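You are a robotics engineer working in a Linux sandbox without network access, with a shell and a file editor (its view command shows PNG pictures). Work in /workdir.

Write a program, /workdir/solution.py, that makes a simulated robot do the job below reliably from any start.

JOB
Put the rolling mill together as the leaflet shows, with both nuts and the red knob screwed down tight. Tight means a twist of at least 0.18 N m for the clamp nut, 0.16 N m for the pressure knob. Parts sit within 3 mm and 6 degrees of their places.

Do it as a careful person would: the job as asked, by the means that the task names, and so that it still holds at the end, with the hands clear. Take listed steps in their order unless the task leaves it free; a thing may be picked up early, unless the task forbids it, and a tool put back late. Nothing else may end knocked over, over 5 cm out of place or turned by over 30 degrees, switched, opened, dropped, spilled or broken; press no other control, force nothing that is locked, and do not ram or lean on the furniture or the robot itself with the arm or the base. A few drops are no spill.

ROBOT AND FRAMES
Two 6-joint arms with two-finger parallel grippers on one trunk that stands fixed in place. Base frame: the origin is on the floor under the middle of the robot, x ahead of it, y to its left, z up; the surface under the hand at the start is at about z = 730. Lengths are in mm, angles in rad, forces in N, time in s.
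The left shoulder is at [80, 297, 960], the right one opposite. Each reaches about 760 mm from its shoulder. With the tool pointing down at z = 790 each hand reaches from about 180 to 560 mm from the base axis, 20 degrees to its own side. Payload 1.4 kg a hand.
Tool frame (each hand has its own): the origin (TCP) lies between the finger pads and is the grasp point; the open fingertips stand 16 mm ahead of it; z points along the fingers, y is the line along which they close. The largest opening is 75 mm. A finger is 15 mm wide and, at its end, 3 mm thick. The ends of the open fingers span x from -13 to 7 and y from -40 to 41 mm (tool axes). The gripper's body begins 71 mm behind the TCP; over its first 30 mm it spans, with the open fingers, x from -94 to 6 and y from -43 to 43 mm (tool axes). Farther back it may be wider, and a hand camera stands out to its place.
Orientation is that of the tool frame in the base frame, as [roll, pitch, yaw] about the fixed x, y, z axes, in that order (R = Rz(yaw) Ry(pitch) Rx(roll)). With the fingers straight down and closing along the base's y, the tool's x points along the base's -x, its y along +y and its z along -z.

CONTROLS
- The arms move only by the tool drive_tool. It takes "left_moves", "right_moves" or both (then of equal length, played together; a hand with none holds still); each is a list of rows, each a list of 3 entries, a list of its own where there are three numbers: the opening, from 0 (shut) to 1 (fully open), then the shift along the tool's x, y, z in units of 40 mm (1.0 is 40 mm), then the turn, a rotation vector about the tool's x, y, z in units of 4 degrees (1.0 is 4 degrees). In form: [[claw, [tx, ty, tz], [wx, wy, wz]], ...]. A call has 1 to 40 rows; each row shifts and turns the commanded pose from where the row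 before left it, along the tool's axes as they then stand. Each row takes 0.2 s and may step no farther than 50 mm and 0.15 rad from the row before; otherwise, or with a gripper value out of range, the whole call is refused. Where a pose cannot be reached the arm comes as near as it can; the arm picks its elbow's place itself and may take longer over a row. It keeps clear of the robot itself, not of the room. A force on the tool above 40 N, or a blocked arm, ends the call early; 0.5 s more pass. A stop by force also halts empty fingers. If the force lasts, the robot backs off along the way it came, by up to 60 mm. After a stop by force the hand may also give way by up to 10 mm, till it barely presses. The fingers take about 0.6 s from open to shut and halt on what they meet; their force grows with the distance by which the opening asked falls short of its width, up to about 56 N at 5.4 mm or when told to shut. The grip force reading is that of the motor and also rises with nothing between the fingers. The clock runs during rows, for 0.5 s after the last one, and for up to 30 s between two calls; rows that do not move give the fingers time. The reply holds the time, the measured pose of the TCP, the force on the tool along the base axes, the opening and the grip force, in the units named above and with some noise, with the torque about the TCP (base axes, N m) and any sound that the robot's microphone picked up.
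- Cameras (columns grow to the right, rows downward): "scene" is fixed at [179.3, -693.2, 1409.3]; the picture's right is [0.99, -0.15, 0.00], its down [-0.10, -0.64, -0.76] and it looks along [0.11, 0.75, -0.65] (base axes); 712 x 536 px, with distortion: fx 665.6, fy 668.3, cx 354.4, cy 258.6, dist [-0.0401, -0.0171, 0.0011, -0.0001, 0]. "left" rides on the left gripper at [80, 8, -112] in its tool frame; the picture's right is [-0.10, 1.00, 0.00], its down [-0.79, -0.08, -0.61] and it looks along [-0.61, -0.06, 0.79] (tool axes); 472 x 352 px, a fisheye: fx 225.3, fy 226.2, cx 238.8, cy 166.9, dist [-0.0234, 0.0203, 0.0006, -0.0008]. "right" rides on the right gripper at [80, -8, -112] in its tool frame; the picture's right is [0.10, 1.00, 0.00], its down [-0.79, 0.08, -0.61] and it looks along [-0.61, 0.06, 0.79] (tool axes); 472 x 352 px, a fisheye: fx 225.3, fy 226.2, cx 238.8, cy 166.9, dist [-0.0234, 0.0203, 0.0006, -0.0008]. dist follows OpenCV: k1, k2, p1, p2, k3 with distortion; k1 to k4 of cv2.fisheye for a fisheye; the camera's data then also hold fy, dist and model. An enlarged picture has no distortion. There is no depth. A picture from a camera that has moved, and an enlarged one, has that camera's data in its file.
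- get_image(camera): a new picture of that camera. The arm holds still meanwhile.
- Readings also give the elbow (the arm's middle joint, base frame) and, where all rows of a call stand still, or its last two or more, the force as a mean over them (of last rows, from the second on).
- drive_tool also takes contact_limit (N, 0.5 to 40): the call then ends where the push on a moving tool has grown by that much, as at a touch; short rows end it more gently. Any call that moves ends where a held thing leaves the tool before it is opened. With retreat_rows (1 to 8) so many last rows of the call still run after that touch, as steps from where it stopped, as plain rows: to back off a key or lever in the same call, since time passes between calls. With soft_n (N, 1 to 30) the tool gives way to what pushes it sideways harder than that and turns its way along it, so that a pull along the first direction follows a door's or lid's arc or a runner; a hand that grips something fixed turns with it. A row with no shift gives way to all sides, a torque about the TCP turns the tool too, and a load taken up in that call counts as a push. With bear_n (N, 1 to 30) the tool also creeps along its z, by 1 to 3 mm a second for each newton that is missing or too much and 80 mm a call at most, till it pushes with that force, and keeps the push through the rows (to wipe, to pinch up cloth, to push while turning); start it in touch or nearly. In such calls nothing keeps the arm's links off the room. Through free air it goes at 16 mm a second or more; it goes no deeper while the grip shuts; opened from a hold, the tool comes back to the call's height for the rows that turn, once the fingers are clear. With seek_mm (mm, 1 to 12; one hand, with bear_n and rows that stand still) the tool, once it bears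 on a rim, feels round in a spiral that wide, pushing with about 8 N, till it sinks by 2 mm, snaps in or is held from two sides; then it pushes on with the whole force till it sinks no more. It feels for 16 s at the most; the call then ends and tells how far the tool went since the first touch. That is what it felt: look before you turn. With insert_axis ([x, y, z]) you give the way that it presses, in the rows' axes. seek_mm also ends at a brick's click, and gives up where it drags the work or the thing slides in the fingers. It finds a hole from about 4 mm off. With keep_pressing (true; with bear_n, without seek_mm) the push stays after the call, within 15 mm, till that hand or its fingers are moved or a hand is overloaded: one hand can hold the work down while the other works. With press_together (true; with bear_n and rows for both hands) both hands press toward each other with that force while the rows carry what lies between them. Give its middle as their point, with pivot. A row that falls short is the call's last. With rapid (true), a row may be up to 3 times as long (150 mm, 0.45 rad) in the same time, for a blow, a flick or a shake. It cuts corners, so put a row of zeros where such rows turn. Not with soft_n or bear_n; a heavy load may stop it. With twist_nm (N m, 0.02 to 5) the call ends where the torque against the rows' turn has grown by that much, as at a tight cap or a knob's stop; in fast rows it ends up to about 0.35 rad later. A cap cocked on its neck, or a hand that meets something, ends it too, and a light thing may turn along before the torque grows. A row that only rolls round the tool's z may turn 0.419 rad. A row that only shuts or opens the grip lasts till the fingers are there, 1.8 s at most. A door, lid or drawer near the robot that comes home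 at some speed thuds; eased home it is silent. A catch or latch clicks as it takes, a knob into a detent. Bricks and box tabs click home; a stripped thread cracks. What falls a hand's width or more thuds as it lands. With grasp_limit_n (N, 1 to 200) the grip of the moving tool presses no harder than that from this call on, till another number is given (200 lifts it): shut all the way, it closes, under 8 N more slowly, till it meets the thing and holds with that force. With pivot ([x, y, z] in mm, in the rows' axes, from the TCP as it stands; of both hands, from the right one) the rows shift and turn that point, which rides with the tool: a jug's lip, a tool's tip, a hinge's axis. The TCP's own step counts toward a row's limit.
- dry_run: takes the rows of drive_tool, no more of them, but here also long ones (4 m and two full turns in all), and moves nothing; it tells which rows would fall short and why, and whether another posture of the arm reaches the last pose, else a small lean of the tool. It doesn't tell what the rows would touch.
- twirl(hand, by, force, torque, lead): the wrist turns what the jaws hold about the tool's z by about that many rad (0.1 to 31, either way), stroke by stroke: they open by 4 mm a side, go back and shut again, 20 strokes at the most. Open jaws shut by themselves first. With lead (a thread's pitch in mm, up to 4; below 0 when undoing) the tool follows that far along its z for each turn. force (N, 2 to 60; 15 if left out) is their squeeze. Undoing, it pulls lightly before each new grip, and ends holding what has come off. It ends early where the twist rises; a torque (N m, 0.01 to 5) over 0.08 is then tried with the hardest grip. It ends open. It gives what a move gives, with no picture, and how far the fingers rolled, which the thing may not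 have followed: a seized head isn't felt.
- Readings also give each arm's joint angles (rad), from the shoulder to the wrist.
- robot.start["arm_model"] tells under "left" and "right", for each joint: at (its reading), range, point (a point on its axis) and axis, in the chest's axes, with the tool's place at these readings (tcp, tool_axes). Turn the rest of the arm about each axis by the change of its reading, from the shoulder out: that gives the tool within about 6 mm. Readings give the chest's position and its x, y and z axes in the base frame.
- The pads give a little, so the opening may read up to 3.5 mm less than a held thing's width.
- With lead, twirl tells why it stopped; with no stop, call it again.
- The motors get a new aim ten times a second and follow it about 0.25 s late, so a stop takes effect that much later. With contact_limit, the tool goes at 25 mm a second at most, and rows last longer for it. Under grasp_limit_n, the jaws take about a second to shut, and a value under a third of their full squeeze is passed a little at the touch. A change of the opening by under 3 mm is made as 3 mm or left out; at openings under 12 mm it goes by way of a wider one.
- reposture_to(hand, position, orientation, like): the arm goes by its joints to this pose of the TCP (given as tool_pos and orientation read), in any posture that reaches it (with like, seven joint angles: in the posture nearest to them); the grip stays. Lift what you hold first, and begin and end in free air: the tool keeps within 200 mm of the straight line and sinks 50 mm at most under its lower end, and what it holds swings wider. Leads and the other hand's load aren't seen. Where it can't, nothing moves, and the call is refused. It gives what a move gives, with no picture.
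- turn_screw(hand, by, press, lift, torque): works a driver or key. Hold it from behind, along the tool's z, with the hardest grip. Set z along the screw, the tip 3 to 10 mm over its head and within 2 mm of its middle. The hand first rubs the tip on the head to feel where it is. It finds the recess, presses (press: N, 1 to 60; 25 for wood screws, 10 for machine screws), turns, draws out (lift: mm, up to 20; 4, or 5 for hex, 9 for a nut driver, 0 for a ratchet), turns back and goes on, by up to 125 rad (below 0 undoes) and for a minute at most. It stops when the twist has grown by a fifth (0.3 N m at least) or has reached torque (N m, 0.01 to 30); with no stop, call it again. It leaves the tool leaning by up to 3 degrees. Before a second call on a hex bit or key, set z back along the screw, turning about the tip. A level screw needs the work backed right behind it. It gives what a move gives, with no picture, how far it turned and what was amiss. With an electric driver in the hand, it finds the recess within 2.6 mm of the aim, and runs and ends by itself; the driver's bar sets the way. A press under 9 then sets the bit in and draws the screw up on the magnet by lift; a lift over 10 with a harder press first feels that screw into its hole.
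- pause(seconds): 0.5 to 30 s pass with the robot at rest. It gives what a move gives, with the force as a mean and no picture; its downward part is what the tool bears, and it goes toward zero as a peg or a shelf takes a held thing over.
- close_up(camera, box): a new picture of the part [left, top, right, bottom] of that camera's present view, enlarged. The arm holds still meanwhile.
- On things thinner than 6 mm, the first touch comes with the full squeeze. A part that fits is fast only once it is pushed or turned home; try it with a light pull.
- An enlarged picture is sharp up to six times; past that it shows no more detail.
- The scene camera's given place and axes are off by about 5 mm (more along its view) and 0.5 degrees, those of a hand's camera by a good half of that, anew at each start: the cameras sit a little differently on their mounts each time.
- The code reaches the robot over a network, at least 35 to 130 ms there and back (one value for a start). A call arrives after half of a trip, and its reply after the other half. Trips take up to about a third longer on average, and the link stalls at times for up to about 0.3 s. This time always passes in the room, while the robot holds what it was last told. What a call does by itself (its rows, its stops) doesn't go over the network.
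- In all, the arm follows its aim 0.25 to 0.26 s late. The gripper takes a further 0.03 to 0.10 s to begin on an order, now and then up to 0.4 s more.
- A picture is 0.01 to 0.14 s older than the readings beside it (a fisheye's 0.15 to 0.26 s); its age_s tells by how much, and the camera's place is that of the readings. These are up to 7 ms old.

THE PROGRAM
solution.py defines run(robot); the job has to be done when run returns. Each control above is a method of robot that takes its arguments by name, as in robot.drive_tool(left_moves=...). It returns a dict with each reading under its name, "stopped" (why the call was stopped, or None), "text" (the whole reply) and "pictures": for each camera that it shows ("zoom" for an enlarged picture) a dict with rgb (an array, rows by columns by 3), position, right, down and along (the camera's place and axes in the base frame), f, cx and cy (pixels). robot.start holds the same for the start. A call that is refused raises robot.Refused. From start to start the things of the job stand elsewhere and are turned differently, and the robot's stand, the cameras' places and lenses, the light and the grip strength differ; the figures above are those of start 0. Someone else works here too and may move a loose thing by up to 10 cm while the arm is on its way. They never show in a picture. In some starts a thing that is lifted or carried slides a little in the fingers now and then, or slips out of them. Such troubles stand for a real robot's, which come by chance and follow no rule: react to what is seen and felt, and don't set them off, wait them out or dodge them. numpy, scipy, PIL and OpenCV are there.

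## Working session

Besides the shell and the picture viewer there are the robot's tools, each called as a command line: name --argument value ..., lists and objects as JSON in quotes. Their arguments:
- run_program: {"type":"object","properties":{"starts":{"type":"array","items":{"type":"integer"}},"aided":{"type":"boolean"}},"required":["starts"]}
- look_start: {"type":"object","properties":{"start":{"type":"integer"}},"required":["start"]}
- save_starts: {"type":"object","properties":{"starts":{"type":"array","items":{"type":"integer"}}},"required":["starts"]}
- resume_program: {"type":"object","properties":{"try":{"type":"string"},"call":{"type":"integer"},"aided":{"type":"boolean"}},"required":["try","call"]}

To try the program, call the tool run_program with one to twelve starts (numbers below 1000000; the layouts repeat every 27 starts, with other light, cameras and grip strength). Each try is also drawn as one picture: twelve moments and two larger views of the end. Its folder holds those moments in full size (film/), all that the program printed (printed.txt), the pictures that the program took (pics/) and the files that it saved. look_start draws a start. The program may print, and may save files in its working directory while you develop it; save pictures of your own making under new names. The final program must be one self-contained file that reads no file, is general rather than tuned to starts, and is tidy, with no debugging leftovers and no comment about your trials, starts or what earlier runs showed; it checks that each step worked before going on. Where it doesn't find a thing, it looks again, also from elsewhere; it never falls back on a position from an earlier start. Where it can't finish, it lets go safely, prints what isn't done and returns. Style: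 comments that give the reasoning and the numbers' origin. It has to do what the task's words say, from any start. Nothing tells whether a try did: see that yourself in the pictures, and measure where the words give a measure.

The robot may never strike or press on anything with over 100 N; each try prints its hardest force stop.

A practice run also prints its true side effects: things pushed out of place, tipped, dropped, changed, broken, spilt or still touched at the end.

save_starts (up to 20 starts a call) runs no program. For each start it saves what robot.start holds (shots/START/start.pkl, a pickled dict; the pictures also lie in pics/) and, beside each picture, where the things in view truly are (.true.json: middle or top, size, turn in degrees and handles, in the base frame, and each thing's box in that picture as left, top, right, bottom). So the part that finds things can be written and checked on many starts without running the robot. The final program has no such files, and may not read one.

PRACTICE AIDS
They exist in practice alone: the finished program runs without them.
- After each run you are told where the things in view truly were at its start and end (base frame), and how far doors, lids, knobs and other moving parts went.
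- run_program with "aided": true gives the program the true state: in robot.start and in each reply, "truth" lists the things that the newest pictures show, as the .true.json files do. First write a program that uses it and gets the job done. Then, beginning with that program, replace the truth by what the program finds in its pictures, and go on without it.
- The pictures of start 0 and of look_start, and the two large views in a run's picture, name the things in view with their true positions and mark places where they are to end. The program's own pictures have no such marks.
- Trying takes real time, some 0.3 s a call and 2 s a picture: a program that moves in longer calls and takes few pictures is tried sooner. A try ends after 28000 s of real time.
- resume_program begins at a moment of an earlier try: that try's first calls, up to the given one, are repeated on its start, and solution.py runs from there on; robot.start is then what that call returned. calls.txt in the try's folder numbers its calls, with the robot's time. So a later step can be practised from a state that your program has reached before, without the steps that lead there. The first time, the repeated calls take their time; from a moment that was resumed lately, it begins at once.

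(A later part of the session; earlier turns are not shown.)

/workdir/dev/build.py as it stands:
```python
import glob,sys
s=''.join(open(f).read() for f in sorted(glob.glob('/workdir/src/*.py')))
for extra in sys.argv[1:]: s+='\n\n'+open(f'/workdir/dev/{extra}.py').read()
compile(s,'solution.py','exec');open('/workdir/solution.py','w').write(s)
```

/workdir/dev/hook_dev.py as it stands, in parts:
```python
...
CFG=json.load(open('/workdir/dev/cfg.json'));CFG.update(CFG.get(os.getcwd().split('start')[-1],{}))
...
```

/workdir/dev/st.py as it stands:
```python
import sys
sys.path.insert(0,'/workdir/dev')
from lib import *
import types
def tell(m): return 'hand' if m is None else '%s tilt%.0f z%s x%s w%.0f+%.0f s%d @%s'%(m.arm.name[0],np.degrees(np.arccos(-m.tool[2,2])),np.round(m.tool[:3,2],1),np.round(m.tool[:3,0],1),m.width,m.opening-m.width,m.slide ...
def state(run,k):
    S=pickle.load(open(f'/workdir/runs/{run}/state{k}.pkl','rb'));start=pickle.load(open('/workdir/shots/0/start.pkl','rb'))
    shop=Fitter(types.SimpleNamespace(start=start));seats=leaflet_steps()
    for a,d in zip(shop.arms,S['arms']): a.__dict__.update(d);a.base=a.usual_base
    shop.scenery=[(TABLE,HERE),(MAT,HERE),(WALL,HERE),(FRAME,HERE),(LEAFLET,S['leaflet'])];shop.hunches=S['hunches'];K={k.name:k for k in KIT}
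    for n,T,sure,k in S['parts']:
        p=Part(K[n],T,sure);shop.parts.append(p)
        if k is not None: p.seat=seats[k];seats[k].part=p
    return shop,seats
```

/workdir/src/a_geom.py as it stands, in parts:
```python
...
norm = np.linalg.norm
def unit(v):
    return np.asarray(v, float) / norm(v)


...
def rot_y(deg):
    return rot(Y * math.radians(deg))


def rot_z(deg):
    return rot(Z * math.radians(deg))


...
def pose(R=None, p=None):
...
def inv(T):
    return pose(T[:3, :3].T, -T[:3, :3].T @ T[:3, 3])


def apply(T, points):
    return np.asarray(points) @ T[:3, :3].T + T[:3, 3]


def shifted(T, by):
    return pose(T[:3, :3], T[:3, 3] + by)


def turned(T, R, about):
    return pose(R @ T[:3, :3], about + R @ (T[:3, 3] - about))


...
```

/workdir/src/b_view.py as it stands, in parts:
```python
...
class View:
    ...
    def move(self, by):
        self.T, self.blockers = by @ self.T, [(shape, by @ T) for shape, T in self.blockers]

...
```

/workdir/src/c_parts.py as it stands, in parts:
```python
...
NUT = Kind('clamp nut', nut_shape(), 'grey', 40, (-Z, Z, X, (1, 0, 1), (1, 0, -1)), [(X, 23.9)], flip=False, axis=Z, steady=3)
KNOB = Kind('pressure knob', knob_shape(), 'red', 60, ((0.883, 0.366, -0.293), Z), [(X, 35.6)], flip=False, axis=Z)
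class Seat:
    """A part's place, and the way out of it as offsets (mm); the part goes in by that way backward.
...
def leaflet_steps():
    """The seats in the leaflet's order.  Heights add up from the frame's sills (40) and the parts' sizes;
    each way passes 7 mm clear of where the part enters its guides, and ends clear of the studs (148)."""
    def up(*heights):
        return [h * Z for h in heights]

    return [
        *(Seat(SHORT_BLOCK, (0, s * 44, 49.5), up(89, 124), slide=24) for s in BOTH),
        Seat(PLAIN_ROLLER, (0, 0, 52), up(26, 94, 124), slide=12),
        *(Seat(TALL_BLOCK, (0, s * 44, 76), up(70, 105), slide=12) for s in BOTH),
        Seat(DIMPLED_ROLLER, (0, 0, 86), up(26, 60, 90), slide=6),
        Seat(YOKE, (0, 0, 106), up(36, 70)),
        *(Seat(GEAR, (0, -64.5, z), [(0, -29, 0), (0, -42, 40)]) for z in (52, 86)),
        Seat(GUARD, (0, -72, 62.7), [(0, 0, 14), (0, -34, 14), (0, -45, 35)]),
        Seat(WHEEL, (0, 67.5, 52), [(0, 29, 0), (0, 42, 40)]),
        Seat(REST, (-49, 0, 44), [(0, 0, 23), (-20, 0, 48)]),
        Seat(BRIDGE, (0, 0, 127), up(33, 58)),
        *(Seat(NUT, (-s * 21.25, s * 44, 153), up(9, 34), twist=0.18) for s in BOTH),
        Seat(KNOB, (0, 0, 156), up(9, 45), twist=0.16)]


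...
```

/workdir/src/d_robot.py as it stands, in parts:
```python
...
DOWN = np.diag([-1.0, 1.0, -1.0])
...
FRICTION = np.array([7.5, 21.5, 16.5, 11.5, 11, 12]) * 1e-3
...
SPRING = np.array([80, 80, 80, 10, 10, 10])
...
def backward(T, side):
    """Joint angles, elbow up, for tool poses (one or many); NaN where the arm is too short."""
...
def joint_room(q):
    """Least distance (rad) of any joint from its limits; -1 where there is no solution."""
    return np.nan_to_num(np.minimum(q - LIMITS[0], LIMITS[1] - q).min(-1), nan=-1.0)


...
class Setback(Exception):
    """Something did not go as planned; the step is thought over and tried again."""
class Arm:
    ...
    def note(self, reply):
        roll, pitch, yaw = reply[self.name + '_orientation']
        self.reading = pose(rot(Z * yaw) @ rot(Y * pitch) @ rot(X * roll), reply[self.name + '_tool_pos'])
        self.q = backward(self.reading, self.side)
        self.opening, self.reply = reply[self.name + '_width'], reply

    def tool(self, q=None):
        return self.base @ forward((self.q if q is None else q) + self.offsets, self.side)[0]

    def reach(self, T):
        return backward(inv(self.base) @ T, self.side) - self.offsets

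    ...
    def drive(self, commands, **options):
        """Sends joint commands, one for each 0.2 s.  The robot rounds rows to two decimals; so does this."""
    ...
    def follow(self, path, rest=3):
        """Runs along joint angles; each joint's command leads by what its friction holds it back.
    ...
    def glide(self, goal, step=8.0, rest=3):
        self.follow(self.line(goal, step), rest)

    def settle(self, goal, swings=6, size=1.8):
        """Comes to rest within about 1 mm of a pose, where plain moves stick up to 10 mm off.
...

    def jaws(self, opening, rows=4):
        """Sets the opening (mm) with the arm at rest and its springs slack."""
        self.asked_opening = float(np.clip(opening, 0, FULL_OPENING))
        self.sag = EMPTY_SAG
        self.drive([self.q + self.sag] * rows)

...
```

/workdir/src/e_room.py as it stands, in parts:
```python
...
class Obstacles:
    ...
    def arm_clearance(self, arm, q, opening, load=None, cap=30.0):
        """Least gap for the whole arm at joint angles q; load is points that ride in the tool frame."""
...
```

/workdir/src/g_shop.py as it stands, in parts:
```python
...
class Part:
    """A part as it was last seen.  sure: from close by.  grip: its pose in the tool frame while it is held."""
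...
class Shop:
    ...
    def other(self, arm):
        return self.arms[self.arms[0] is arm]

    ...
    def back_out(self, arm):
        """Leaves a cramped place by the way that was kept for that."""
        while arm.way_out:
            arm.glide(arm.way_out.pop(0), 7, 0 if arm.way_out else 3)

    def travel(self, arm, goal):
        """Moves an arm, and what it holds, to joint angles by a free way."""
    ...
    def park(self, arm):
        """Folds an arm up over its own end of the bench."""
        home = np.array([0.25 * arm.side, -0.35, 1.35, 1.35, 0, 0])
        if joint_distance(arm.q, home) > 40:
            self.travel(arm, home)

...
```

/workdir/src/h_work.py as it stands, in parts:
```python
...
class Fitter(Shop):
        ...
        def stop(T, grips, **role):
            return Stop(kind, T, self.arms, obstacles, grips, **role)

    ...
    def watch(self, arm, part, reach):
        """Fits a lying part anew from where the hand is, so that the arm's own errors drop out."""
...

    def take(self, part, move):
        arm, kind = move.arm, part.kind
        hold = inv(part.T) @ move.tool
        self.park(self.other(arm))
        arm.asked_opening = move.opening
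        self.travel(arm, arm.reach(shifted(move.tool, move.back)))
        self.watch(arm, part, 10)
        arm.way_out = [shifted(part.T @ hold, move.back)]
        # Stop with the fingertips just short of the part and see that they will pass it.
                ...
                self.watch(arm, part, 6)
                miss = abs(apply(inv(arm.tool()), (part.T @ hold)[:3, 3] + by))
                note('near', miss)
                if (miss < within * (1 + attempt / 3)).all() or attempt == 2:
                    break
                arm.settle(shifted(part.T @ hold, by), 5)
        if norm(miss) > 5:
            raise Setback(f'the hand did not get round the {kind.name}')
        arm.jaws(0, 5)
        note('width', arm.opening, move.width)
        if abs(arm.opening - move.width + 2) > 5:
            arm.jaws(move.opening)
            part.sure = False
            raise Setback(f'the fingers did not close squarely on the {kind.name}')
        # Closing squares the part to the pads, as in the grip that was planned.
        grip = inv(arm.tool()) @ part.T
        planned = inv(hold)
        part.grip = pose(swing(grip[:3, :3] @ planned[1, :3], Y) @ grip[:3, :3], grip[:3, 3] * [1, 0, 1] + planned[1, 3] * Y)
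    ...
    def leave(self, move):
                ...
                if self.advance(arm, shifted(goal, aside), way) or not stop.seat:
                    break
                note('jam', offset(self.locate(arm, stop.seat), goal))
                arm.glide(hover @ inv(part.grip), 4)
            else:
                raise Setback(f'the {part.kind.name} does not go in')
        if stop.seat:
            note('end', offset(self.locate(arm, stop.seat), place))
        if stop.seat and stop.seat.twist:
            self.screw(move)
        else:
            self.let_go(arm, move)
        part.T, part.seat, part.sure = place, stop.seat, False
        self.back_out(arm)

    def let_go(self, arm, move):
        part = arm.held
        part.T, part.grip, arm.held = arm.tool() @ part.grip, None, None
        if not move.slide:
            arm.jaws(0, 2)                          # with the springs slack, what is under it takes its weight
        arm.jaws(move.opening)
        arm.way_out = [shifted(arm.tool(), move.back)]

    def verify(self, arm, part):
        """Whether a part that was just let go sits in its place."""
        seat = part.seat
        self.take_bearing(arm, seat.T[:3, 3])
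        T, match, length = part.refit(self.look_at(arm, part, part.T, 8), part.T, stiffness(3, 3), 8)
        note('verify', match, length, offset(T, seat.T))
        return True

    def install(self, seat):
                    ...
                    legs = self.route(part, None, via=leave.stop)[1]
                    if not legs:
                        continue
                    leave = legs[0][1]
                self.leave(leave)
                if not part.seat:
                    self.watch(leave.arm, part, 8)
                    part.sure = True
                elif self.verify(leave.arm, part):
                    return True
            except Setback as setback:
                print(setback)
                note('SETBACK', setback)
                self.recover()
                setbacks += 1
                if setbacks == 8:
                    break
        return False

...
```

View /workdir/view/a.png

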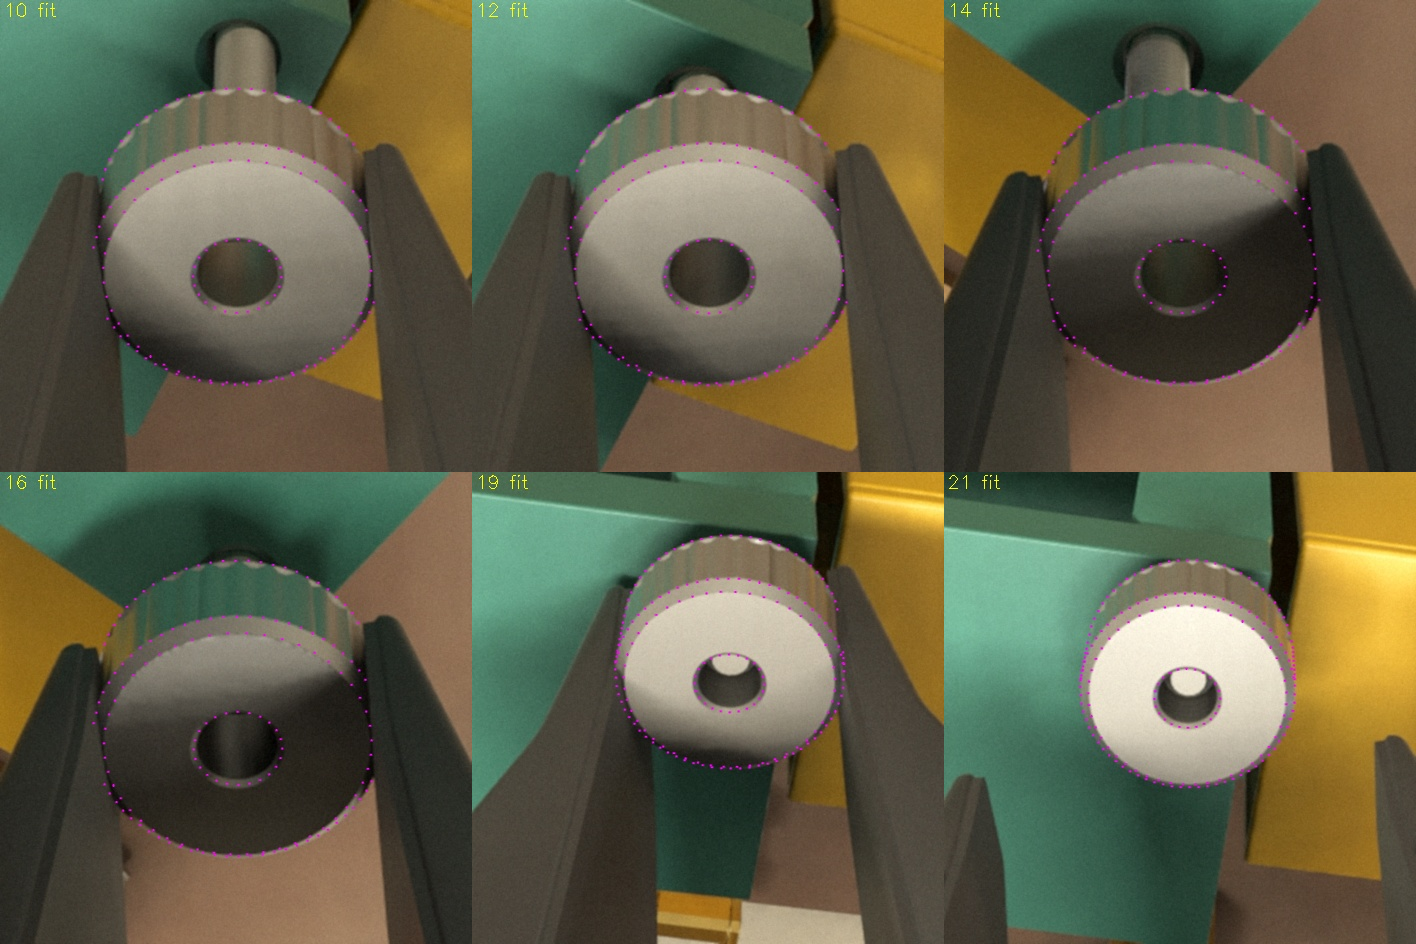

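```bash
cd /workdir
python - <<'E'
import re
s=open('src/h_work.py').read()
a=s.index("    def take(self, part, move):");b=s.index("        arm.jaws(0, 5)\n")
s=s[:a]+'''    def close_in(self, arm, part, hold, by, within):
        """Corrects the open hand's place by sight until it is within these limits (tool axes) of a hold, or off it by some shift."""
        for attempt in range(3):
            self.watch(arm, part, 6)
            miss = abs(apply(inv(arm.tool()), (part.T @ hold)[:3, 3] + by))
            note('near', miss)
            if (miss < np.array(within) * (1 + attempt / 3)).all():
                return
            if attempt < 2:
                arm.settle(shifted(part.T @ hold, by), 5)
        if norm(miss) > 5 + norm(by) / 4:
            raise Setback(f'the hand did not get round the {part.kind.name}')

    def get_round(self, arm, part, hold, back, spare):
        """Brings the open fingers round a part, from a way back."""
        self.park(self.other(arm))
        self.travel(arm, arm.reach(shifted(part.T @ hold, back)))
        self.watch(arm, part, 10)
        arm.way_out = [shifted(part.T @ hold, back)]
        # Stop with the fingertips just short of the part and see that they will pass it.
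        short = min(40, 24 - apply(inv(hold), part.kind.shape.skin)[:, 2].min()) * unit(back)
        for by, within in ((short, (4, spare / 4, 8)), (np.zeros(3), (1.6, 2.5, 1.6))):
            arm.glide(shifted(part.T @ hold, by), 5)
            self.close_in(arm, part, hold, by, within)

    def take(self, part, move):
        arm, kind = move.arm, part.kind
        hold = inv(part.T) @ move.tool
        arm.asked_opening = move.opening
        self.get_round(arm, part, hold, move.back, move.opening - move.width)
'''+s[b:]
s=s.replace('''        if stop.seat and stop.seat.twist:
            self.screw(move)
        else:
            self.let_go(arm, move)
''','''        self.let_go(arm, move)
''')
s=s.replace('''                elif self.verify(leave.arm, part):
                    return True
''','''                elif self.verify(leave.arm, part):
                    if seat.twist:
                        self.screw(part)
                    return True
''')
open('src/h_work.py','w').write(s)
s=open('src/c_parts.py').read()
s=s.replace("(-s * 21.25, s * 44, 153), up(9, 34), twist=0.18)","(-s * 21.25, s * 44, 146), up(16, 41), twist=0.18)")
s=s.replace("Seat(KNOB, (0, 0, 156), up(9, 45), twist=0.16)","Seat(KNOB, (0, 0, 152.5), up(13, 48), twist=0.16)")
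open('src/c_parts.py','w').write(s)
s=open('src/d_robot.py').read()
s=s.replace('''    def jaws(self, opening, rows=4):''','''    def jaws(self, opening, rows=4, **options):''').replace("self.drive([self.q + self.sag] * rows)","self.drive([self.q + self.sag] * rows, **options)")
open('src/d_robot.py','w').write(s)
E
cat > dev/x_screw.py <<'E'
HEAD={NUT:3.0,KNOB:19.5}
def best_arc(self,part,opening):
    best=(0,None,None)
    spins=np.array([pose(rot_z(-a)) for a in range(0,720,8)])
    for arm in self.arms:
        obstacles=self.obstacles(arm,[part],alone=True)
        for tilt in CFG.get('tilts',range(-45,46,15)):
            holds=spins@pose(rot_y(tilt),HEAD[part.kind]*Z)@pose(DOWN,9*Z)
            low,high=(arm.reach(shifted(part.seat.T,h*Z)@holds) for h in (-6,0))
            ok=np.minimum(joint_room(low),joint_room(high))>0.12
            ok[:45]=[good and obstacles.arm_clearance(arm,q,opening,cap=3)>1.5 for good,q in zip(ok[:45],low)];ok[45:]=ok[:45]
            first=0
            for k in range(len(ok)):
                if not ok[k]: first=k+1
                elif min(k-first,24)*(1-abs(tilt)/90)>best[0]: best=(min(k-first,24)*(1-abs(tilt)/90),arm,holds[first:k+1],tilt)
    note('arc',best[1].name,len(best[2])*8,best[3])
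    return best[1:3]
def screw(self,part):
    width=part.kind.spans[0][1];opening=width+14
    arm,arc=best_arc(self,part,opening)
    part.T=pose(p=part.T[:3,3]);at=len(arc)//2
    arm.asked_opening=opening
    self.get_round(arm,part,arc[at],35*unit(Z-arc[at][:3,2]),14)
    forces=CFG['forces']
    for stroke,(F,n) in enumerate(forces):
        part.T=pose(p=part.T[:3,3])
        arm.follow(arm.reach(part.T@arc[at::-1]))
        self.close_in(arm,part,arc[0],np.zeros(3),(3,4,2.5))
        tr=[(t['centre'],t['yaw'],t['tilt']) for t in self.robot.last.get('truth',[]) if t['name']==part.kind.name and t['centre'][2]>860]
        arm.jaws(0,3,grasp_limit_n=F)
        T=arm.tool();centre=apply(T,apply(inv(T),part.T[:3,3])*[1,0,1])
        at=min(len(arc)-1,n)
        path=arm.reach(np.array([turned(T,rot_z(-a),centre) for a in np.arange(1,at+1)*8]))
        w=arm.opening;gf=arm.reply[arm.name+'_grip_force']
        arm.follow(path,CFG.get('rest',0))
        rate=(path[-1]-path[-2])/np.radians(8);lag=backward(arm.aim,arm.side)-arm.q-arm.sag
        tq=(SPRING*(lag-FRICTION*np.sign(rate)))@rate
        note('STROKE',stroke,F,at*8,tr,part.T[:3,3],'w',w,arm.opening,gf,'tq',tq,(lag*1000).round().tolist(),arm.reply[arm.name+'_ft_torque'],arm.reply[arm.name+'_force'],CLOCK[0])
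        arm.jaws(opening,2)
    note('rate',rate.round(2).tolist())
    arm.jaws(opening,2,grasp_limit_n=200);arm.way_out=[shifted(arm.tool(),35*unit(Z-arm.tool()[:3,2]))];self.back_out(arm)
Fitter.screw=screw
E
python - <<'E'
import json
json.dump({"last":14,"skip":[0,1,2,3,4,5,6,7,8,10],"script":"/workdir/dev/x_screw.py","text":400,"forces":[[12,20]]*16+[[20,8],[20,8],[30,8],[30,8],[45,8],[200,8],[200,8]]},open('dev/cfg.json','w'))
E
cat > /tmp/t.py <<'E'
import sys;sys.path.insert(0,'/workdir/dev')
from st import *
import lib
lib.CFG={};lib.note=print
exec(open('/workdir/dev/x_screw.py').read(),lib.__dict__)
shop,seats=state(f'020_start1',13)
for k in (13,14,15):
    p=Part(seats[k].kind,seats[k].T);p.seat=seats[k];t=time.time();lib.best_arc(shop,p,p.kind.spans[0][1]+14);print(time.time()-t)
E
OMP_NUM_THREADS=1 python /tmp/t.py; python dev/build.py hook_dev
```

```text
arc left 200 0
0.1261584758758545
arc left 200 0
0.11684346199035645
arc left 200 0
0.07248187065124512
```

resume_program --try "020_start1" --call 215 --aided true

```text
start 1: the program ran to its end; ended at 840 s after 157 calls; force stops 0; side effects: none; picture: runs/022_start1/film.png
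truly, at the start (base frame, mm): short bearing block middle [382.0, 393.0, 748.0], turned -81.0 degrees; short bearing block middle [433.0, -41.0, 748.0], turned 95.0 degrees; tall bearing block middle [227.0, 33.0, 756.0], turned 89.0 degrees; tall bearing block middle [444.0, 196.0, 756.0], turned 58.0 degrees; plain roller middle [201.0, 277.0, 756.0], turned 73.0 degrees; dimpled roller middle [311.0, 296.0, 756.0], turned -90.0 degrees; pressure yoke middle [532.0, -322.0, 743.0], turned 31.0 degrees; bridge plate middle [316.0, -163.0, 752.0], turned -90.0 degrees; steel gear middle [590.0, -138.0, 747.0], turned -64.0 degrees; steel gear middle [297.0, -53.0, 756.0], turned 52.0 degrees; gear guard middle [401.0, -218.0, 789.0], turned -90.0 degrees; hand wheel middle [518.0, -6.0, 745.0], turned -180.0 degrees; feed rest middle [232.0, 113.0, 770.0], turned 65.0 degrees; clamp nut middle [434.0, 138.0, 746.0], turned 42.0 degrees; clamp nut middle [530.0, 241.0, 737.0], turned 178.0 degrees; pressure knob middle [432.0, -103.0, 752.0], turned 75.0 degrees
truly, at the end (base frame, mm): short bearing block middle [433.0, -41.0, 748.0], turned 95.0 degrees; tall bearing block middle [227.0, 33.0, 756.0], turned 89.0 degrees; tall bearing block middle [444.0, 196.0, 756.0], turned 58.0 degrees; plain roller middle [201.0, 277.0, 756.0], turned 73.0 degrees; dimpled roller middle [311.0, 296.0, 756.0], turned -90.0 degrees; pressure yoke middle [532.0, -322.0, 743.0], turned 31.0 degrees; bridge plate middle [351.0, 84.0, 866.0], turned -90.0 degrees; steel gear middle [590.0, -138.0, 747.0], turned -64.0 degrees; steel gear middle [297.0, -53.0, 756.0], turned 52.0 degrees; gear guard middle [351.0, 12.0, 801.0], turned -90.0 degrees; hand wheel middle [519.0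, -6.0, 745.0], turned -180.0 degrees; feed rest middle [302.0, 84.0, 782.0], turned 90.0 degrees; clamp nut middle [372.0, 40.0, 878.0], turned -79.0 degrees; clamp nut middle [530.0, 241.0, 737.0], turned 178.0 degrees; pressure knob middle [432.0, -103.0, 752.0], turned 75.0 degrees; mill frame middle [341.0, 68.0, 813.0], turned -90.0 degrees
```

```bash
cd /workdir; d=$(ls -d runs/* | tail -1); echo $d; cat $d/printed.txt | tail; grep -v "fit #\|bearing\|SAG" $d/log.txt | cut -c1-260 | tail -75
```

```text
runs/022_start1
c0 resumed /workdir/runs/020_start1/state13.pkl 0.37
c0 STEP 13 clamp nut real 0 cpu 1 sim 0 {}
c4 inspect #1
c4 inspect #2
c4 found [83. 54.  8.] 31.63 [('clamp nut', array([82., 57., 10.]), array([-0.,  0.,  1.]))] 15
c4 route clamp nut l tilt1 x[-0.5  0.8  0. ] w24+22 s0 @[83. 54. 22.] > l tilt0 x[ 0.9  0.5 -0. ] w24+16 s0 @[ 19. -46. 158.]
c8 near [0.7 1.1 3.4]
c10 near [0.4 1.  2.8]
c12 near [0.5 0.5 2.4]
c14 near [1.7 0.6 0.7]
c15 width 22.40 23.90
c25 lined up [-0.1  0.6  0.5  0.7  0.1 -0.2] [ 3.  -3.3  3.  -7.6 -1.   0.6]
c26 advance 16.50 [ 0.7 -0.1  2.7 -0.1 -0.3 -0.1]
c27 advance 16.50 [ 0.3  0.1  0.8 -0.3 -0.1  0.1]
c29 end [ 0.7  0.2 -1.5  0.2 -0.6  0.1]
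c34 verify 0.92 207.30 [ 0.8  0.4  1.9  0.  -0.  -1.8]
c34 arc left 200 0
c38 near [1.5 1.5 1.8]
c40 near [0.4 0.  0. ]
c42 near [2.9 1.5 1.6]
c44 STROKE 0 12 160 [([372.0, 40.0, 884.0], -50.0, 0)] [ 19.7 -46.4 147.8] w 23.10 23.10 10.20 tq 0.55 [-9.0, -26.0, 25.0, -18.0, -21.0, -49.0] [0.07, -0.06, 0.03] [5.2, -5.3, 1.6] 581.90
c47 near [0.1 0.7 0.6]
c49 STROKE 1 12 160 [([372.0, 40.0, 884.0], 150.0, 0)] [ 19.4 -46.7 147.2] w 23.10 23.00 16.50 tq 0.91 [-9.0, -36.0, 39.0, -32.0, -23.0, -52.0] [0.01, -0.12, 0.06] [5.1, -3.9, 0.6] 594.90
c52 near [1.4 0.1 0.8]
c54 STROKE 2 12 160 [([372.0, 40.0, 884.0], -8.0, 0)] [ 19.9 -46.6 147.2] w 23.30 23.30 7.50 tq 0.70 [-8.0, -30.0, 32.0, -27.0, -23.0, -49.0] [0.05, -0.12, 0.06] [5.5, -3.3, 0.8] 607.80
c57 near [0.5 0.3 1.8]
c59 STROKE 3 12 160 [([372.0, 40.0, 883.0], -167.0, 0)] [ 19.5 -46.8 146.6] w 23.10 23.00 16.20 tq 0.74 [-7.0, -31.0, 32.0, -27.0, -24.0, -52.0] [-0.05, -0.07, 0.05] [4.8, -3.4, 0.7] 620.90
c62 near [0.5 0.3 0.5]
c64 STROKE 4 12 160 [([372.0, 40.0, 883.0], 36.0, 0)] [ 19.5 -46.8 146.2] w 23.10 23.00 15.80 tq 0.78 [-11.0, -33.0, 35.0, -31.0, -18.0, -47.0] [0.0, -0.01, 0.09] [4.4, -4.8, 0.6] 633.90
c67 near [0.  0.7 0.3]
c69 STROKE 5 12 160 [([372.0, 40.0, 882.0], -124.0, 0)] [ 19.6 -46.7 145.9] w 23.50 23.30 7.40 tq 0.70 [-8.0, -35.0, 39.0, -35.0, -24.0, -31.0] [0.06, -0.07, 0.05] [5.5, -4.4, 1.4] 646.90
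c72 near [1.  0.  0.9]
c74 STROKE 6 12 160 [([372.0, 40.0, 882.0], 79.0, 0)] [ 19.9 -46.7 145.1] w 23.50 23.00 6.50 tq 0.67 [-10.0, -29.0, 29.0, -24.0, -23.0, -51.0] [0.02, -0.13, 0.08] [4.1, -3.2, 1.0] 659.80
c77 near [0.8 0.1 1. ]
c79 STROKE 7 12 160 [([372.0, 40.0, 881.0], -80.0, 0)] [ 19.7 -46.6 144.9] w 23.50 23.30 8.10 tq 0.42 [-8.0, -26.0, 26.0, -21.0, -24.0, -35.0] [0.04, -0.07, 0.09] [5.2, -3.7, 2.0] 672.80
c82 near [0.9 0.2 1.3]
c84 STROKE 8 12 160 [([372.0, 40.0, 881.0], 123.0, 0)] [ 19.9 -46.6 144.5] w 23.60 23.00 2.30 tq 0.75 [-8.0, -32.0, 33.0, -26.0, -25.0, -51.0] [0.03, -0.07, 0.1] [4.6, -4.5, 0.4] 685.70
c87 near [0.4 0.6 0.8]
c89 STROKE 9 12 160 [([372.0, 40.0, 880.0], -36.0, 0)] [ 19.5 -46.8 143.9] w 23.30 23.10 15.60 tq 0.72 [-8.0, -32.0, 32.0, -27.0, -28.0, -49.0] [-0.03, -0.12, 0.07] [4.9, -3.1, 0.3] 698.70
c92 near [1.  0.8 0.8]
c94 STROKE 10 12 160 [([372.0, 40.0, 880.0], 167.0, 0)] [ 20.  -46.6 143.4] w 23.00 23.00 15.10 tq 0.74 [-8.0, -32.0, 33.0, -27.0, -24.0, -51.0] [0.04, -0.1, 0.04] [5.0, -3.9, -0.2] 711.80
c97 near [1.4 0.4 0.7]
c99 STROKE 11 12 160 [([372.0, 40.0, 880.0], 9.0, 0)] [ 19.2 -46.4 142.6] w 23.50 23.50 9.90 tq 0.68 [-8.0, -29.0, 30.0, -24.0, -25.0, -52.0] [-0.01, -0.11, 0.06] [5.5, -3.3, 1.5] 724.70
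c102 near [0.1 1.1 0.4]
c104 STROKE 12 12 160 [([372.0, 40.0, 879.0], -149.0, 0)] [ 19.6 -46.9 142.6] w 23.10 23.10 9.20 tq 0.46 [-7.0, -29.0, 28.0, -22.0, -28.0, -34.0] [0.04, -0.14, 0.08] [5.0, -4.3, 0.1] 737.70
c107 near [0.1 0.2 1. ]
c109 STROKE 13 12 160 [([372.0, 40.0, 879.0], 53.0, 0)] [ 19.7 -46.9 142.2] w 23.50 23.30 9.00 tq 0.54 [-10.0, -30.0, 32.0, -33.0, -22.0, -30.0] [0.09, 0.01, 0.14] [7.0, -4.3, 0.5] 750.80
c112 near [0.3 0.8 0.8]
c114 STROKE 14 12 160 [([372.0, 40.0, 878.0], -49.0, 0)] [ 19.6 -47.  142. ] w 23.30 23.50 6.50 tq 0.58 [-11.0, -24.0, 26.0, -23.0, -23.0, -51.0] [0.09, 0.01, 0.12] [5.5, -4.8, 0.5] 763.60
c117 near [0.8 1.1 0.1]
c119 STROKE 15 12 160 [([372.0, 40.0, 878.0], -56.0, 0)] [ 19.8 -46.8 142.2] w 23.10 23.50 15.10 tq 0.54 [-8.0, -23.0, 24.0, -19.0, -23.0, -54.0] [0.08, 0.0, 0.12] [5.7, -4.9, 1.8] 776.70
c122 near [0.2 0.3 0.5]
c124 STROKE 16 20 64 [([372.0, 40.0, 878.0], -56.0, 0)] [ 19.5 -46.9 142.1] w 24.00 23.30 0.60 tq 0.11 [-7.0, 17.0, -8.0, -11.0, -7.0, -47.0] [-0.04, 0.02, 0.21] [-5.9, 5.7, 0.8] 787.30
c127 near [0.2 0.3 0.3]
c129 STROKE 17 20 64 [([372.0, 40.0, 878.0], -57.0, 0)] [ 19.6 -47.  142. ] w 23.00 23.10 14.20 tq 0.12 [-7.0, 17.0, -8.0, -10.0, -13.0, -48.0] [-0.03, -0.03, 0.21] [-5.1, 4.6, 0.3] 795.70
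c132 near [0.  0.2 1.2]
c134 STROKE 18 30 64 [([372.0, 40.0, 878.0], -57.0, 0)] [ 19.8 -47.  142. ] w 22.60 23.00 28.50 tq 0.44 [-12.0, 18.0, -8.0, -9.0, -6.0, -77.0] [-0.1, -0.07, 0.37] [-7.2, 4.9, 0.9] 803.70
c137 near [0.7 0.9 0.6]
c139 STROKE 19 30 64 [([372.0, 40.0, 878.0], -63.0, 0)] [ 19.7 -47.  142.1] w 22.80 23.00 29.40 tq 0.52 [-10.0, 19.0, -13.0, -8.0, -7.0, -77.0] [-0.09, -0.06, 0.39] [-6.6, 5.8, 0.0] 811.80
c142 near [0.  0.5 1. ]
c144 STROKE 20 45 64 [([372.0, 40.0, 878.0], -63.0, 0)] [ 19.6 -47.3 142.1] w 22.60 22.80 40.50 tq 0.75 [-9.0, 24.0, -21.0, -2.0, -12.0, -81.0] [-0.05, -0.03, 0.37] [-5.8, 4.7, 1.0] 819.90
c147 near [0.8 0.2 0.5]
c149 STROKE 21 200 64 [([372.0, 40.0, 878.0], -69.0, 0)] [ 19.3 -46.5 141.6] w 22.40 22.40 59.40 tq 0.79 [-14.0, 20.0, -13.0, -3.0, -13.0, -101.0] [-0.03, -0.11, 0.56] [-5.9, 5.0, 0.8] 827.90
c152 near [0.1 1.2 0.1]
c154 STROKE 22 200 64 [([372.0, 40.0, 878.0], -78.0, 0)] [ 19.7 -47.  141.9] w 22.60 22.40 59.20 tq 0.72 [-14.0, 19.0, -11.0, -7.0, -14.0, -100.0] [-0.06, -0.13, 0.58] [-7.0, 5.1, 0.7] 835.90
c155 rate [-0.07, 0.14, -0.22, 0.08, -0.01, -0.93]
c157 STEP 14 clamp nut real 436 cpu 17 sim 840 {'drive_tool': 396, 'close_up': 23}
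```

```bash
cd /workdir
cat src/f_find.py
```

```text
# ----------------------------------------------------------------------------------------------
# Finding parts: edges that nothing known accounts for mark the places worth trying, every way of
# lying is tried there, and the poses that account for the most edge length win.
# ----------------------------------------------------------------------------------------------

FRAME = frame_shape()
HERE = np.eye(4)
FIXTURES = Shape(MAT.pieces + FRAME.pieces, MAT.lines + FRAME.lines, step=4)
# The share of a wrongly placed outline that finds some edge all the same.
CHANCE = 0.35
# A guess gains 1 for each mm of edge that it explains, and this for each square mm of its colour.
AREA_WORTH = 0.1
Guess = collections.namedtuple('Guess', 'kind T match gain')


def ground_level(point):
    return 0.0 if (point[:2] > MAT.low[:2]).all() and (point[:2] < MAT.high[:2]).all() else TABLE_Z


def register(view):
    """Corrects a view's pose, good to about 3 mm as it comes, by the mat and the frame where it shows them."""
    if edge_match(FIXTURES, HERE, view)[1] > 300:
        T = slide_into_place(FIXTURES, HERE, view, 7, rolls=(-1, 0, 1))[0]
        T = fit(FIXTURES, T, [view], stiffness(3, 0.5), (3, 1.5), expected=HERE, limit=800)[0]
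        if edge_match(FIXTURES, T, view)[0] > 0.4:
            view.move(inv(T))


def silhouette(view, pieces, T=HERE, grow=0):
    mask = np.zeros(view.size[::-1], np.uint8)
    for piece in pieces:
        points = apply(T, piece)
        points = points[(points - view.T[:3, 3]) @ view.T[:3, 2] > 5]
        if len(points):
            cv2.fillConvexPoly(mask, cv2.convexHull((8 * view.project(points)).round().astype(np.int32)), 1, shift=3)
    return grown(mask, grow)


def grown(mask, pixels):
    disc = cv2.getStructuringElement(cv2.MORPH_ELLIPSE, (2 * round(abs(pixels)) + 1,) * 2)
    return (cv2.dilate if pixels > 0 else cv2.erode)(mask.astype(np.uint8), disc) > 0


def weigh_pixels(view, known):
    """Maps, one for each colour of part, from 1 (such a part is here) to -1 (none is), 0 where it cannot be told.

    Bare ground is a wide smooth stretch with the tint of the table or the mat.  Tints are logs of
    red over green and green over blue; the limits come from pictures of the parts and the ground."""
    x, y, _ = np.moveaxis(view.on_level(np.stack(np.meshgrid(*map(np.arange, view.size)), -1), TABLE_Z), -1, 0)
    scale = view.scale(view.on_level(view.size / 2, 0))
    usable = (x > TABLE.low[0] + 8) & (x < 400) & (y > TABLE.low[1] + 8) & (y < TABLE.high[1] - 40)
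    for shape, T in view.blockers + known:
        usable &= ~silhouette(view, shape.pieces, T, 2 + scale)
    red, green, blue = np.moveaxis(np.log(cv2.GaussianBlur(view.rgb.astype(np.float32), (0, 0), 1.2) + 8), -1, 0)
    on_mat, frame = silhouette(view, MAT.pieces[:1]), silhouette(view, FRAME.pieces, grow=2 * scale)
    tones = np.array([red - green, green - blue, green])
    as_table = tones - on_mat * np.float32([0.16, 0.05, -0.6])[:, None, None]
    plain = usable & ~frame & (abs(as_table[0] - 0.1) < 0.15) & (abs(as_table[1] - 0.17) < 0.15)
    usual = np.median(as_table[:, plain], 1) if plain.sum() > 2000 else np.array([0.1, 0.17, 5.1])
    warm, yellow, bright = tones - usual[:, None, None]
    tinted = dict(red=warm > 0.5, yellow=(yellow > 0.28) & (warm <= 0.5), green=(warm < -0.17) & (yellow > warm + 0.08))
    cloth = grown((yellow < -0.3) & (warm < -0.1), 1.5 * scale)
    unlike = as_table - usual[:, None, None]
    odd = (np.hypot(unlike[0], 0.7 * unlike[1]) > 0.11) & (on_mat | (red < math.log(250)))
    smooth = (np.sqrt(cv2.blur(sum(g * g for g in view.slopes).mean(2), (3, 3))) < 0.016) & ~odd
    _, labels, stats, _ = cv2.connectedComponentsWithStats(smooth.astype(np.uint8), connectivity=4)
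    ground = grown(smooth & (stats[labels, cv2.CC_STAT_AREA] > (42 * scale) ** 2), 2) & ~odd
    ground |= cloth | frame & tinted['green']
    # Shadows, steel that mirrors the ground, and whatever is seen at the nests or the mat's rim are doubtful.
    rim = grown(on_mat, 3 * scale) & ~grown(on_mat, -3 * scale)
    nests = silhouette(view, MAT.pieces[1:] + [MAT.lines[0][0]], grow=2 * scale)
    tinted['yellow'] &= ~nests | (yellow > 0.45)
    grey = np.where(nests | rim | frame, 0.1, np.where(odd & (unlike[0] < 0), 1, 0.4))
    # Brass shines white in places, and most of the knob is steel.
    shares = dict(grey=1, dark=np.where(bright < -0.68, 1.4, 0.6), red=1, yellow=0.3, green=0)
    view.evidence = dict(usable=usable, head=tinted['red'] & usable)
    for colour, share in shares.items():
        chance = grey * share
        for other, mask in tinted.items():
            chance = np.where(mask, 1 if other == colour else -0.3 if other == 'yellow' else -1, chance)
        view.evidence[colour] = np.where(ground, -1, chance) * usable
    view.evidence = {name: image.astype(np.float32) for name, image in view.evidence.items()}


def look_up(view, image, points):
    pixel = view.project(points).astype(np.float32)
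    return cv2.remap(image, pixel, None, cv2.INTER_NEAREST)


def likely_places(views, colour):
    """Places on the table, at least 15 mm apart, where the views show something of a colour."""
    grid = np.stack(np.meshgrid(np.arange(-200, 400, 4.0), np.arange(-540, 560, 4.0), [10], indexing='ij'), -1)[:, :, 0]
    total = count = 0
    for view in views:
        shown = view.evidence['head' if colour == 'red' else colour]
        blurred = cv2.GaussianBlur(np.maximum(shown, 0), (0, 0), 5 * view.scale(view.on_level(view.size / 2, 0)))
        total, count = total + look_up(view, blurred, grid), count + look_up(view, view.evidence['usable'], grid)
    density, places = total / np.maximum(count, 1), []
    while density.max() > (0.24 if colour == 'grey' else 0.35):
        places.append(grid[np.unravel_index(density.argmax(), density.shape)])
        density[norm(grid - places[-1], axis=2) < 15] = 0
    return places


def best_lies(kind, place, view, reach, lies=None, count=3):
    """Tries every way of lying within reach (mm) of a place: the best poses, each with its gain."""
    eye, scale = view.T[:3, 3], view.scale(place)
    cell = max(2, round(1.6 * scale))
    n = math.ceil(reach * scale / cell)
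    pad = n + math.ceil(2 * kind.shape.radius * scale / cell) + 2
    corner = np.round(view.project(place) / cell).astype(int) - pad
    areas = view.evidence[kind.colour][::cell, ::cell]
    whole = np.concatenate([direction_maps(view, cell)[:, :len(areas), :areas.shape[1]] - CHANCE - 0.1, areas[None]])
    maps = np.zeros((len(whole), 2 * pad + 1, 2 * pad + 1), np.float32)
    (u0, v0), (u1, v1) = np.maximum(corner, 0), np.minimum(corner + 2 * pad + 1, areas.shape[::-1])
    maps[:, v0 - corner[1]:v1 - corner[1], u0 - corner[0]:u1 - corner[0]] = whole[:, v0:v1, u0:u1]
    windows = np.lib.stride_tricks.sliding_window_view(maps, (2 * n + 1, 2 * n + 1), (1, 2))
    results = []
    for lie in kind.lies if lies is None else lies:
        T = shifted(lie, [*(place - lie[:3, :3] @ kind.shape.middle)[:2], ground_level(place)])
        points, length, area = kind.shape.sketch(unit(eye - T[:3, 3]) @ T[:3, :3])
        pixel, ahead, inner = np.split(view.project(apply(T, points)), 3)
        way = ahead - pixel
        k = np.round(np.arctan2(way[:, 0], -way[:, 1]) * DIRECTIONS / np.pi).astype(int) % DIRECTIONS
        u, v = np.clip(np.round(np.array([pixel, inner]) / cell).astype(int) - corner - n, 0, 2 * (pad - n)).T
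        gain = length * windows[k, v[:, 0], u[:, 0]].mean(0) + area * AREA_WORTH * windows[-1, v[:, 1], u[:, 1]].mean(0)
        i, j = np.unravel_index(gain.argmax(), gain.shape)
        results.append((gain[i, j], T, (np.array([j, i]) - n) * cell))
    best = []
    for gain, T, step in sorted(results, key=lambda r: -r[0])[:count]:
        centre = apply(T, kind.shape.middle)
        best.append((gain, shifted(T, view.on_level(view.project(centre) + step, centre[2]) - centre)))
    return best


def coverage(view, shape, T):
    """Share of a shape that a view shows."""
    return view.shows(apply(T, shape.skin[::len(shape.skin) // 30])).mean()


def judge(kind, T, views):
    """How well a pose explains views that may each be a few mm off."""
    rows = []
    for view in views:
        own = (slide_into_place(kind.shape, T, view, 4) or [T])[0]
        own = fit(kind.shape, own, [view], stiffness(2, 1), (1.5, 1), limit=120)[0]
        match, length = edge_match(kind.shape, own, view, 0.6)
        area = view.evidence[kind.colour][silhouette(view, kind.shape.pieces, own)].sum() / view.scale(T[:3, 3]) ** 2
        rows.append((match, length + 1e-6, (match - CHANCE) * length + area * AREA_WORTH, coverage(view, kind.shape, own)))
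    match, length, gain, shown = np.array(rows).T
    return Guess(kind, T, np.average(match, weights=length), gain.sum() / np.maximum(shown, 0.5).sum())


def search(views, kinds, known, wanted=lambda place: True):
    """Poses of loose parts of these kinds (each listed as often as it may occur) among known things."""
    for view in views:
        weigh_pixels(view, known)
    places = {colour: list(filter(wanted, likely_places(views, colour))) for colour in {kind.colour for kind in kinds}}
    guesses = []
    for kind in dict.fromkeys(kinds):
        reach, tried, rough, taken = 10 + 0.4 * kind.shape.radius, [], [], []
        for place in places[kind.colour]:
            if all(norm(place - other) > 0.8 * reach for other in tried):
                tried.append(place)
                ring = lathe([(kind.shape.radius, 10)], at=place, sides=12)
                ranked = sorted(views, key=lambda v: norm(v.project(place) - v.size / 2) / 2000 - v.shows(ring).mean())
                for view in ranked[:2]:
                    if view.shows(place[None])[0]:
                        rough += [(*found, view) for found in best_lies(kind, place, view, reach)]
        for gain, T, source in sorted(rough, key=lambda r: -r[0]):
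            if len(taken) == min(8, 2 * len(views)) + 6 * kinds.count(kind) or gain < -20:
                break
            if all(max(np.divide(kind.gap(T, other), (6, 25))) > 1 for other in taken):
                taken.append(T)
                shares = np.array([coverage(view, kind.shape, T) for view in views])
                good = [views[k] for k in np.argsort(-shares)[:3] if shares[k] >= 0.6 * shares.max()]
                T = fit(kind.shape, T, [source], stiffness([8, 8, 3], 12), (3, 2, 1.2), limit=120)[0]
                both = fit(kind.shape, T, good, stiffness(8, 15), (4, 3, 2), limit=120)[0]
                guesses.append(max((judge(kind, U, good) for U in (T, both)), key=lambda guess: guess.gain))
    found = []
    for guess in sorted(guesses, key=lambda guess: -guess.gain):
        spare = kinds.count(guess.kind) > sum(other.kind is guess.kind for other in found)
        if spare and guess.match > 0.4 and guess.gain > 25 and all(overlap(guess, other) < 0.45 for other in found):
            found.append(guess)
    search.guesses = guesses
    return found


def merge(kind, T, views):
    """Fits each view by itself and averages them, allowing 1.2 mm and 0.4 degrees for the view's own pose."""
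    for reaches in ((3, 2, 1), (1.5, 0.7)):
        total, pull = 0, 0
        for view in views:
            own = (slide_into_place(kind.shape, T, view, 5) or [T])[0]
            own, information = fit(kind.shape, own, [view], stiffness(6, 10), reaches, limit=250)
            information = np.linalg.inv(np.linalg.inv(information) + np.linalg.inv(stiffness(1.2, 0.4)))
            total, pull = total + information, pull + information @ offset(own, T)
        T = nudged(T, np.linalg.solve(total, pull))
    return T


def refine(guess, views):
    """A part may lean on the mat's rim or on a nest: tries leaning poses near a guess, and keeps the best."""
    kind, centre = guess.kind, apply(guess.T, guess.kind.shape.middle)
    leans = [rot_z(way) @ rot_x(lean) @ rot_z(turn - way) @ guess.T[:3, :3]
             for lean in (12, 25) for way in range(0, 360, 45) for turn in (-8, 0, 8)]
    tries = [T for view in views for _, T in best_lies(kind, centre, view, 9, [kind.resting(R) for R in leans], 2)]
    return max((judge(kind, merge(kind, T, views), views) for T in [guess.T] + tries), key=lambda guess: guess.gain)


def overlap(a, b):
    """How much of the smaller of two parts the other covers from above.  Unlike colours are not mixed up."""
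    if {a.kind.colour, b.kind.colour} == {'yellow', 'green'}:
        return 0.0
    outlines = [cv2.convexHull(apply(p.T, p.kind.shape.hull)[:, :2].astype(np.float32)) for p in (a, b)]
    return cv2.intersectConvexConvex(*outlines)[0] / min(map(cv2.contourArea, outlines))


def follow_up(view, shape, T, prior, reach, tries=()):
    """Fits a shape that is within reach (mm) of where it is expected: its pose, match and edge length in sight."""
    starts = [T, *tries] + [U for start in (T, *tries) for U in slide_into_place(shape, start, view, reach, count=2)]
    fits = [fit(shape, U, [view], prior, (2.5, 1.5, 0.8), expected=T, limit=150)[0] for U in starts]
    best = max(fits, key=lambda U: edge_match(shape, U, view, 0.4)[0] - 0.004 * offset(U, T) @ prior @ offset(U, T))
    best = fit(shape, best, [view], prior, (0.8, 0.5), expected=T, limit=600)[0]
    return best, *edge_match(shape, best, view, 0.4)


def find_leaflet(views):
    """The card stands behind the mat: bare table just outside its foot and sides, none just inside."""
    up = np.array([0.5, 0, 0.866])
    inside = np.array([6 * up + y * Y for y in np.linspace(-200, 200, 30)]
                      + [h * up + s * 205 * Y for h in range(10, 80, 10) for s in BOTH])
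    outside = np.where(abs(inside[:, 1:2]) > 202, inside * [0, 1.07, 0] - 5 * X, inside * Y - 7 * X)
    feet = np.array([(x, y, TABLE_Z) for x in range(170, 350, 4) for y in range(-120, 120, 4)])
    for view in views:
        weigh_pixels(view, [])
    best = (-np.inf, None)
    for yaw in range(-24, 25, 2):
        score = 0
        for view in views:
            bare = np.where(view.evidence['green'] == -1, 1, -view.evidence['usable']).astype(np.float32)
            for sign, points in ((-1, inside), (1, outside)):
                score = score + sign * look_up(view, bare, feet[:, None] + points @ rot_z(yaw).T).sum(1)
        best = max(best, (score.max(), pose(rot_z(yaw), feet[score.argmax()])), key=lambda b: b[0])
    return fit(LEAFLET, best[1], views, stiffness([4, 4, 0.1], [0.01, 0.01, 1]), (4, 2))[0]
```

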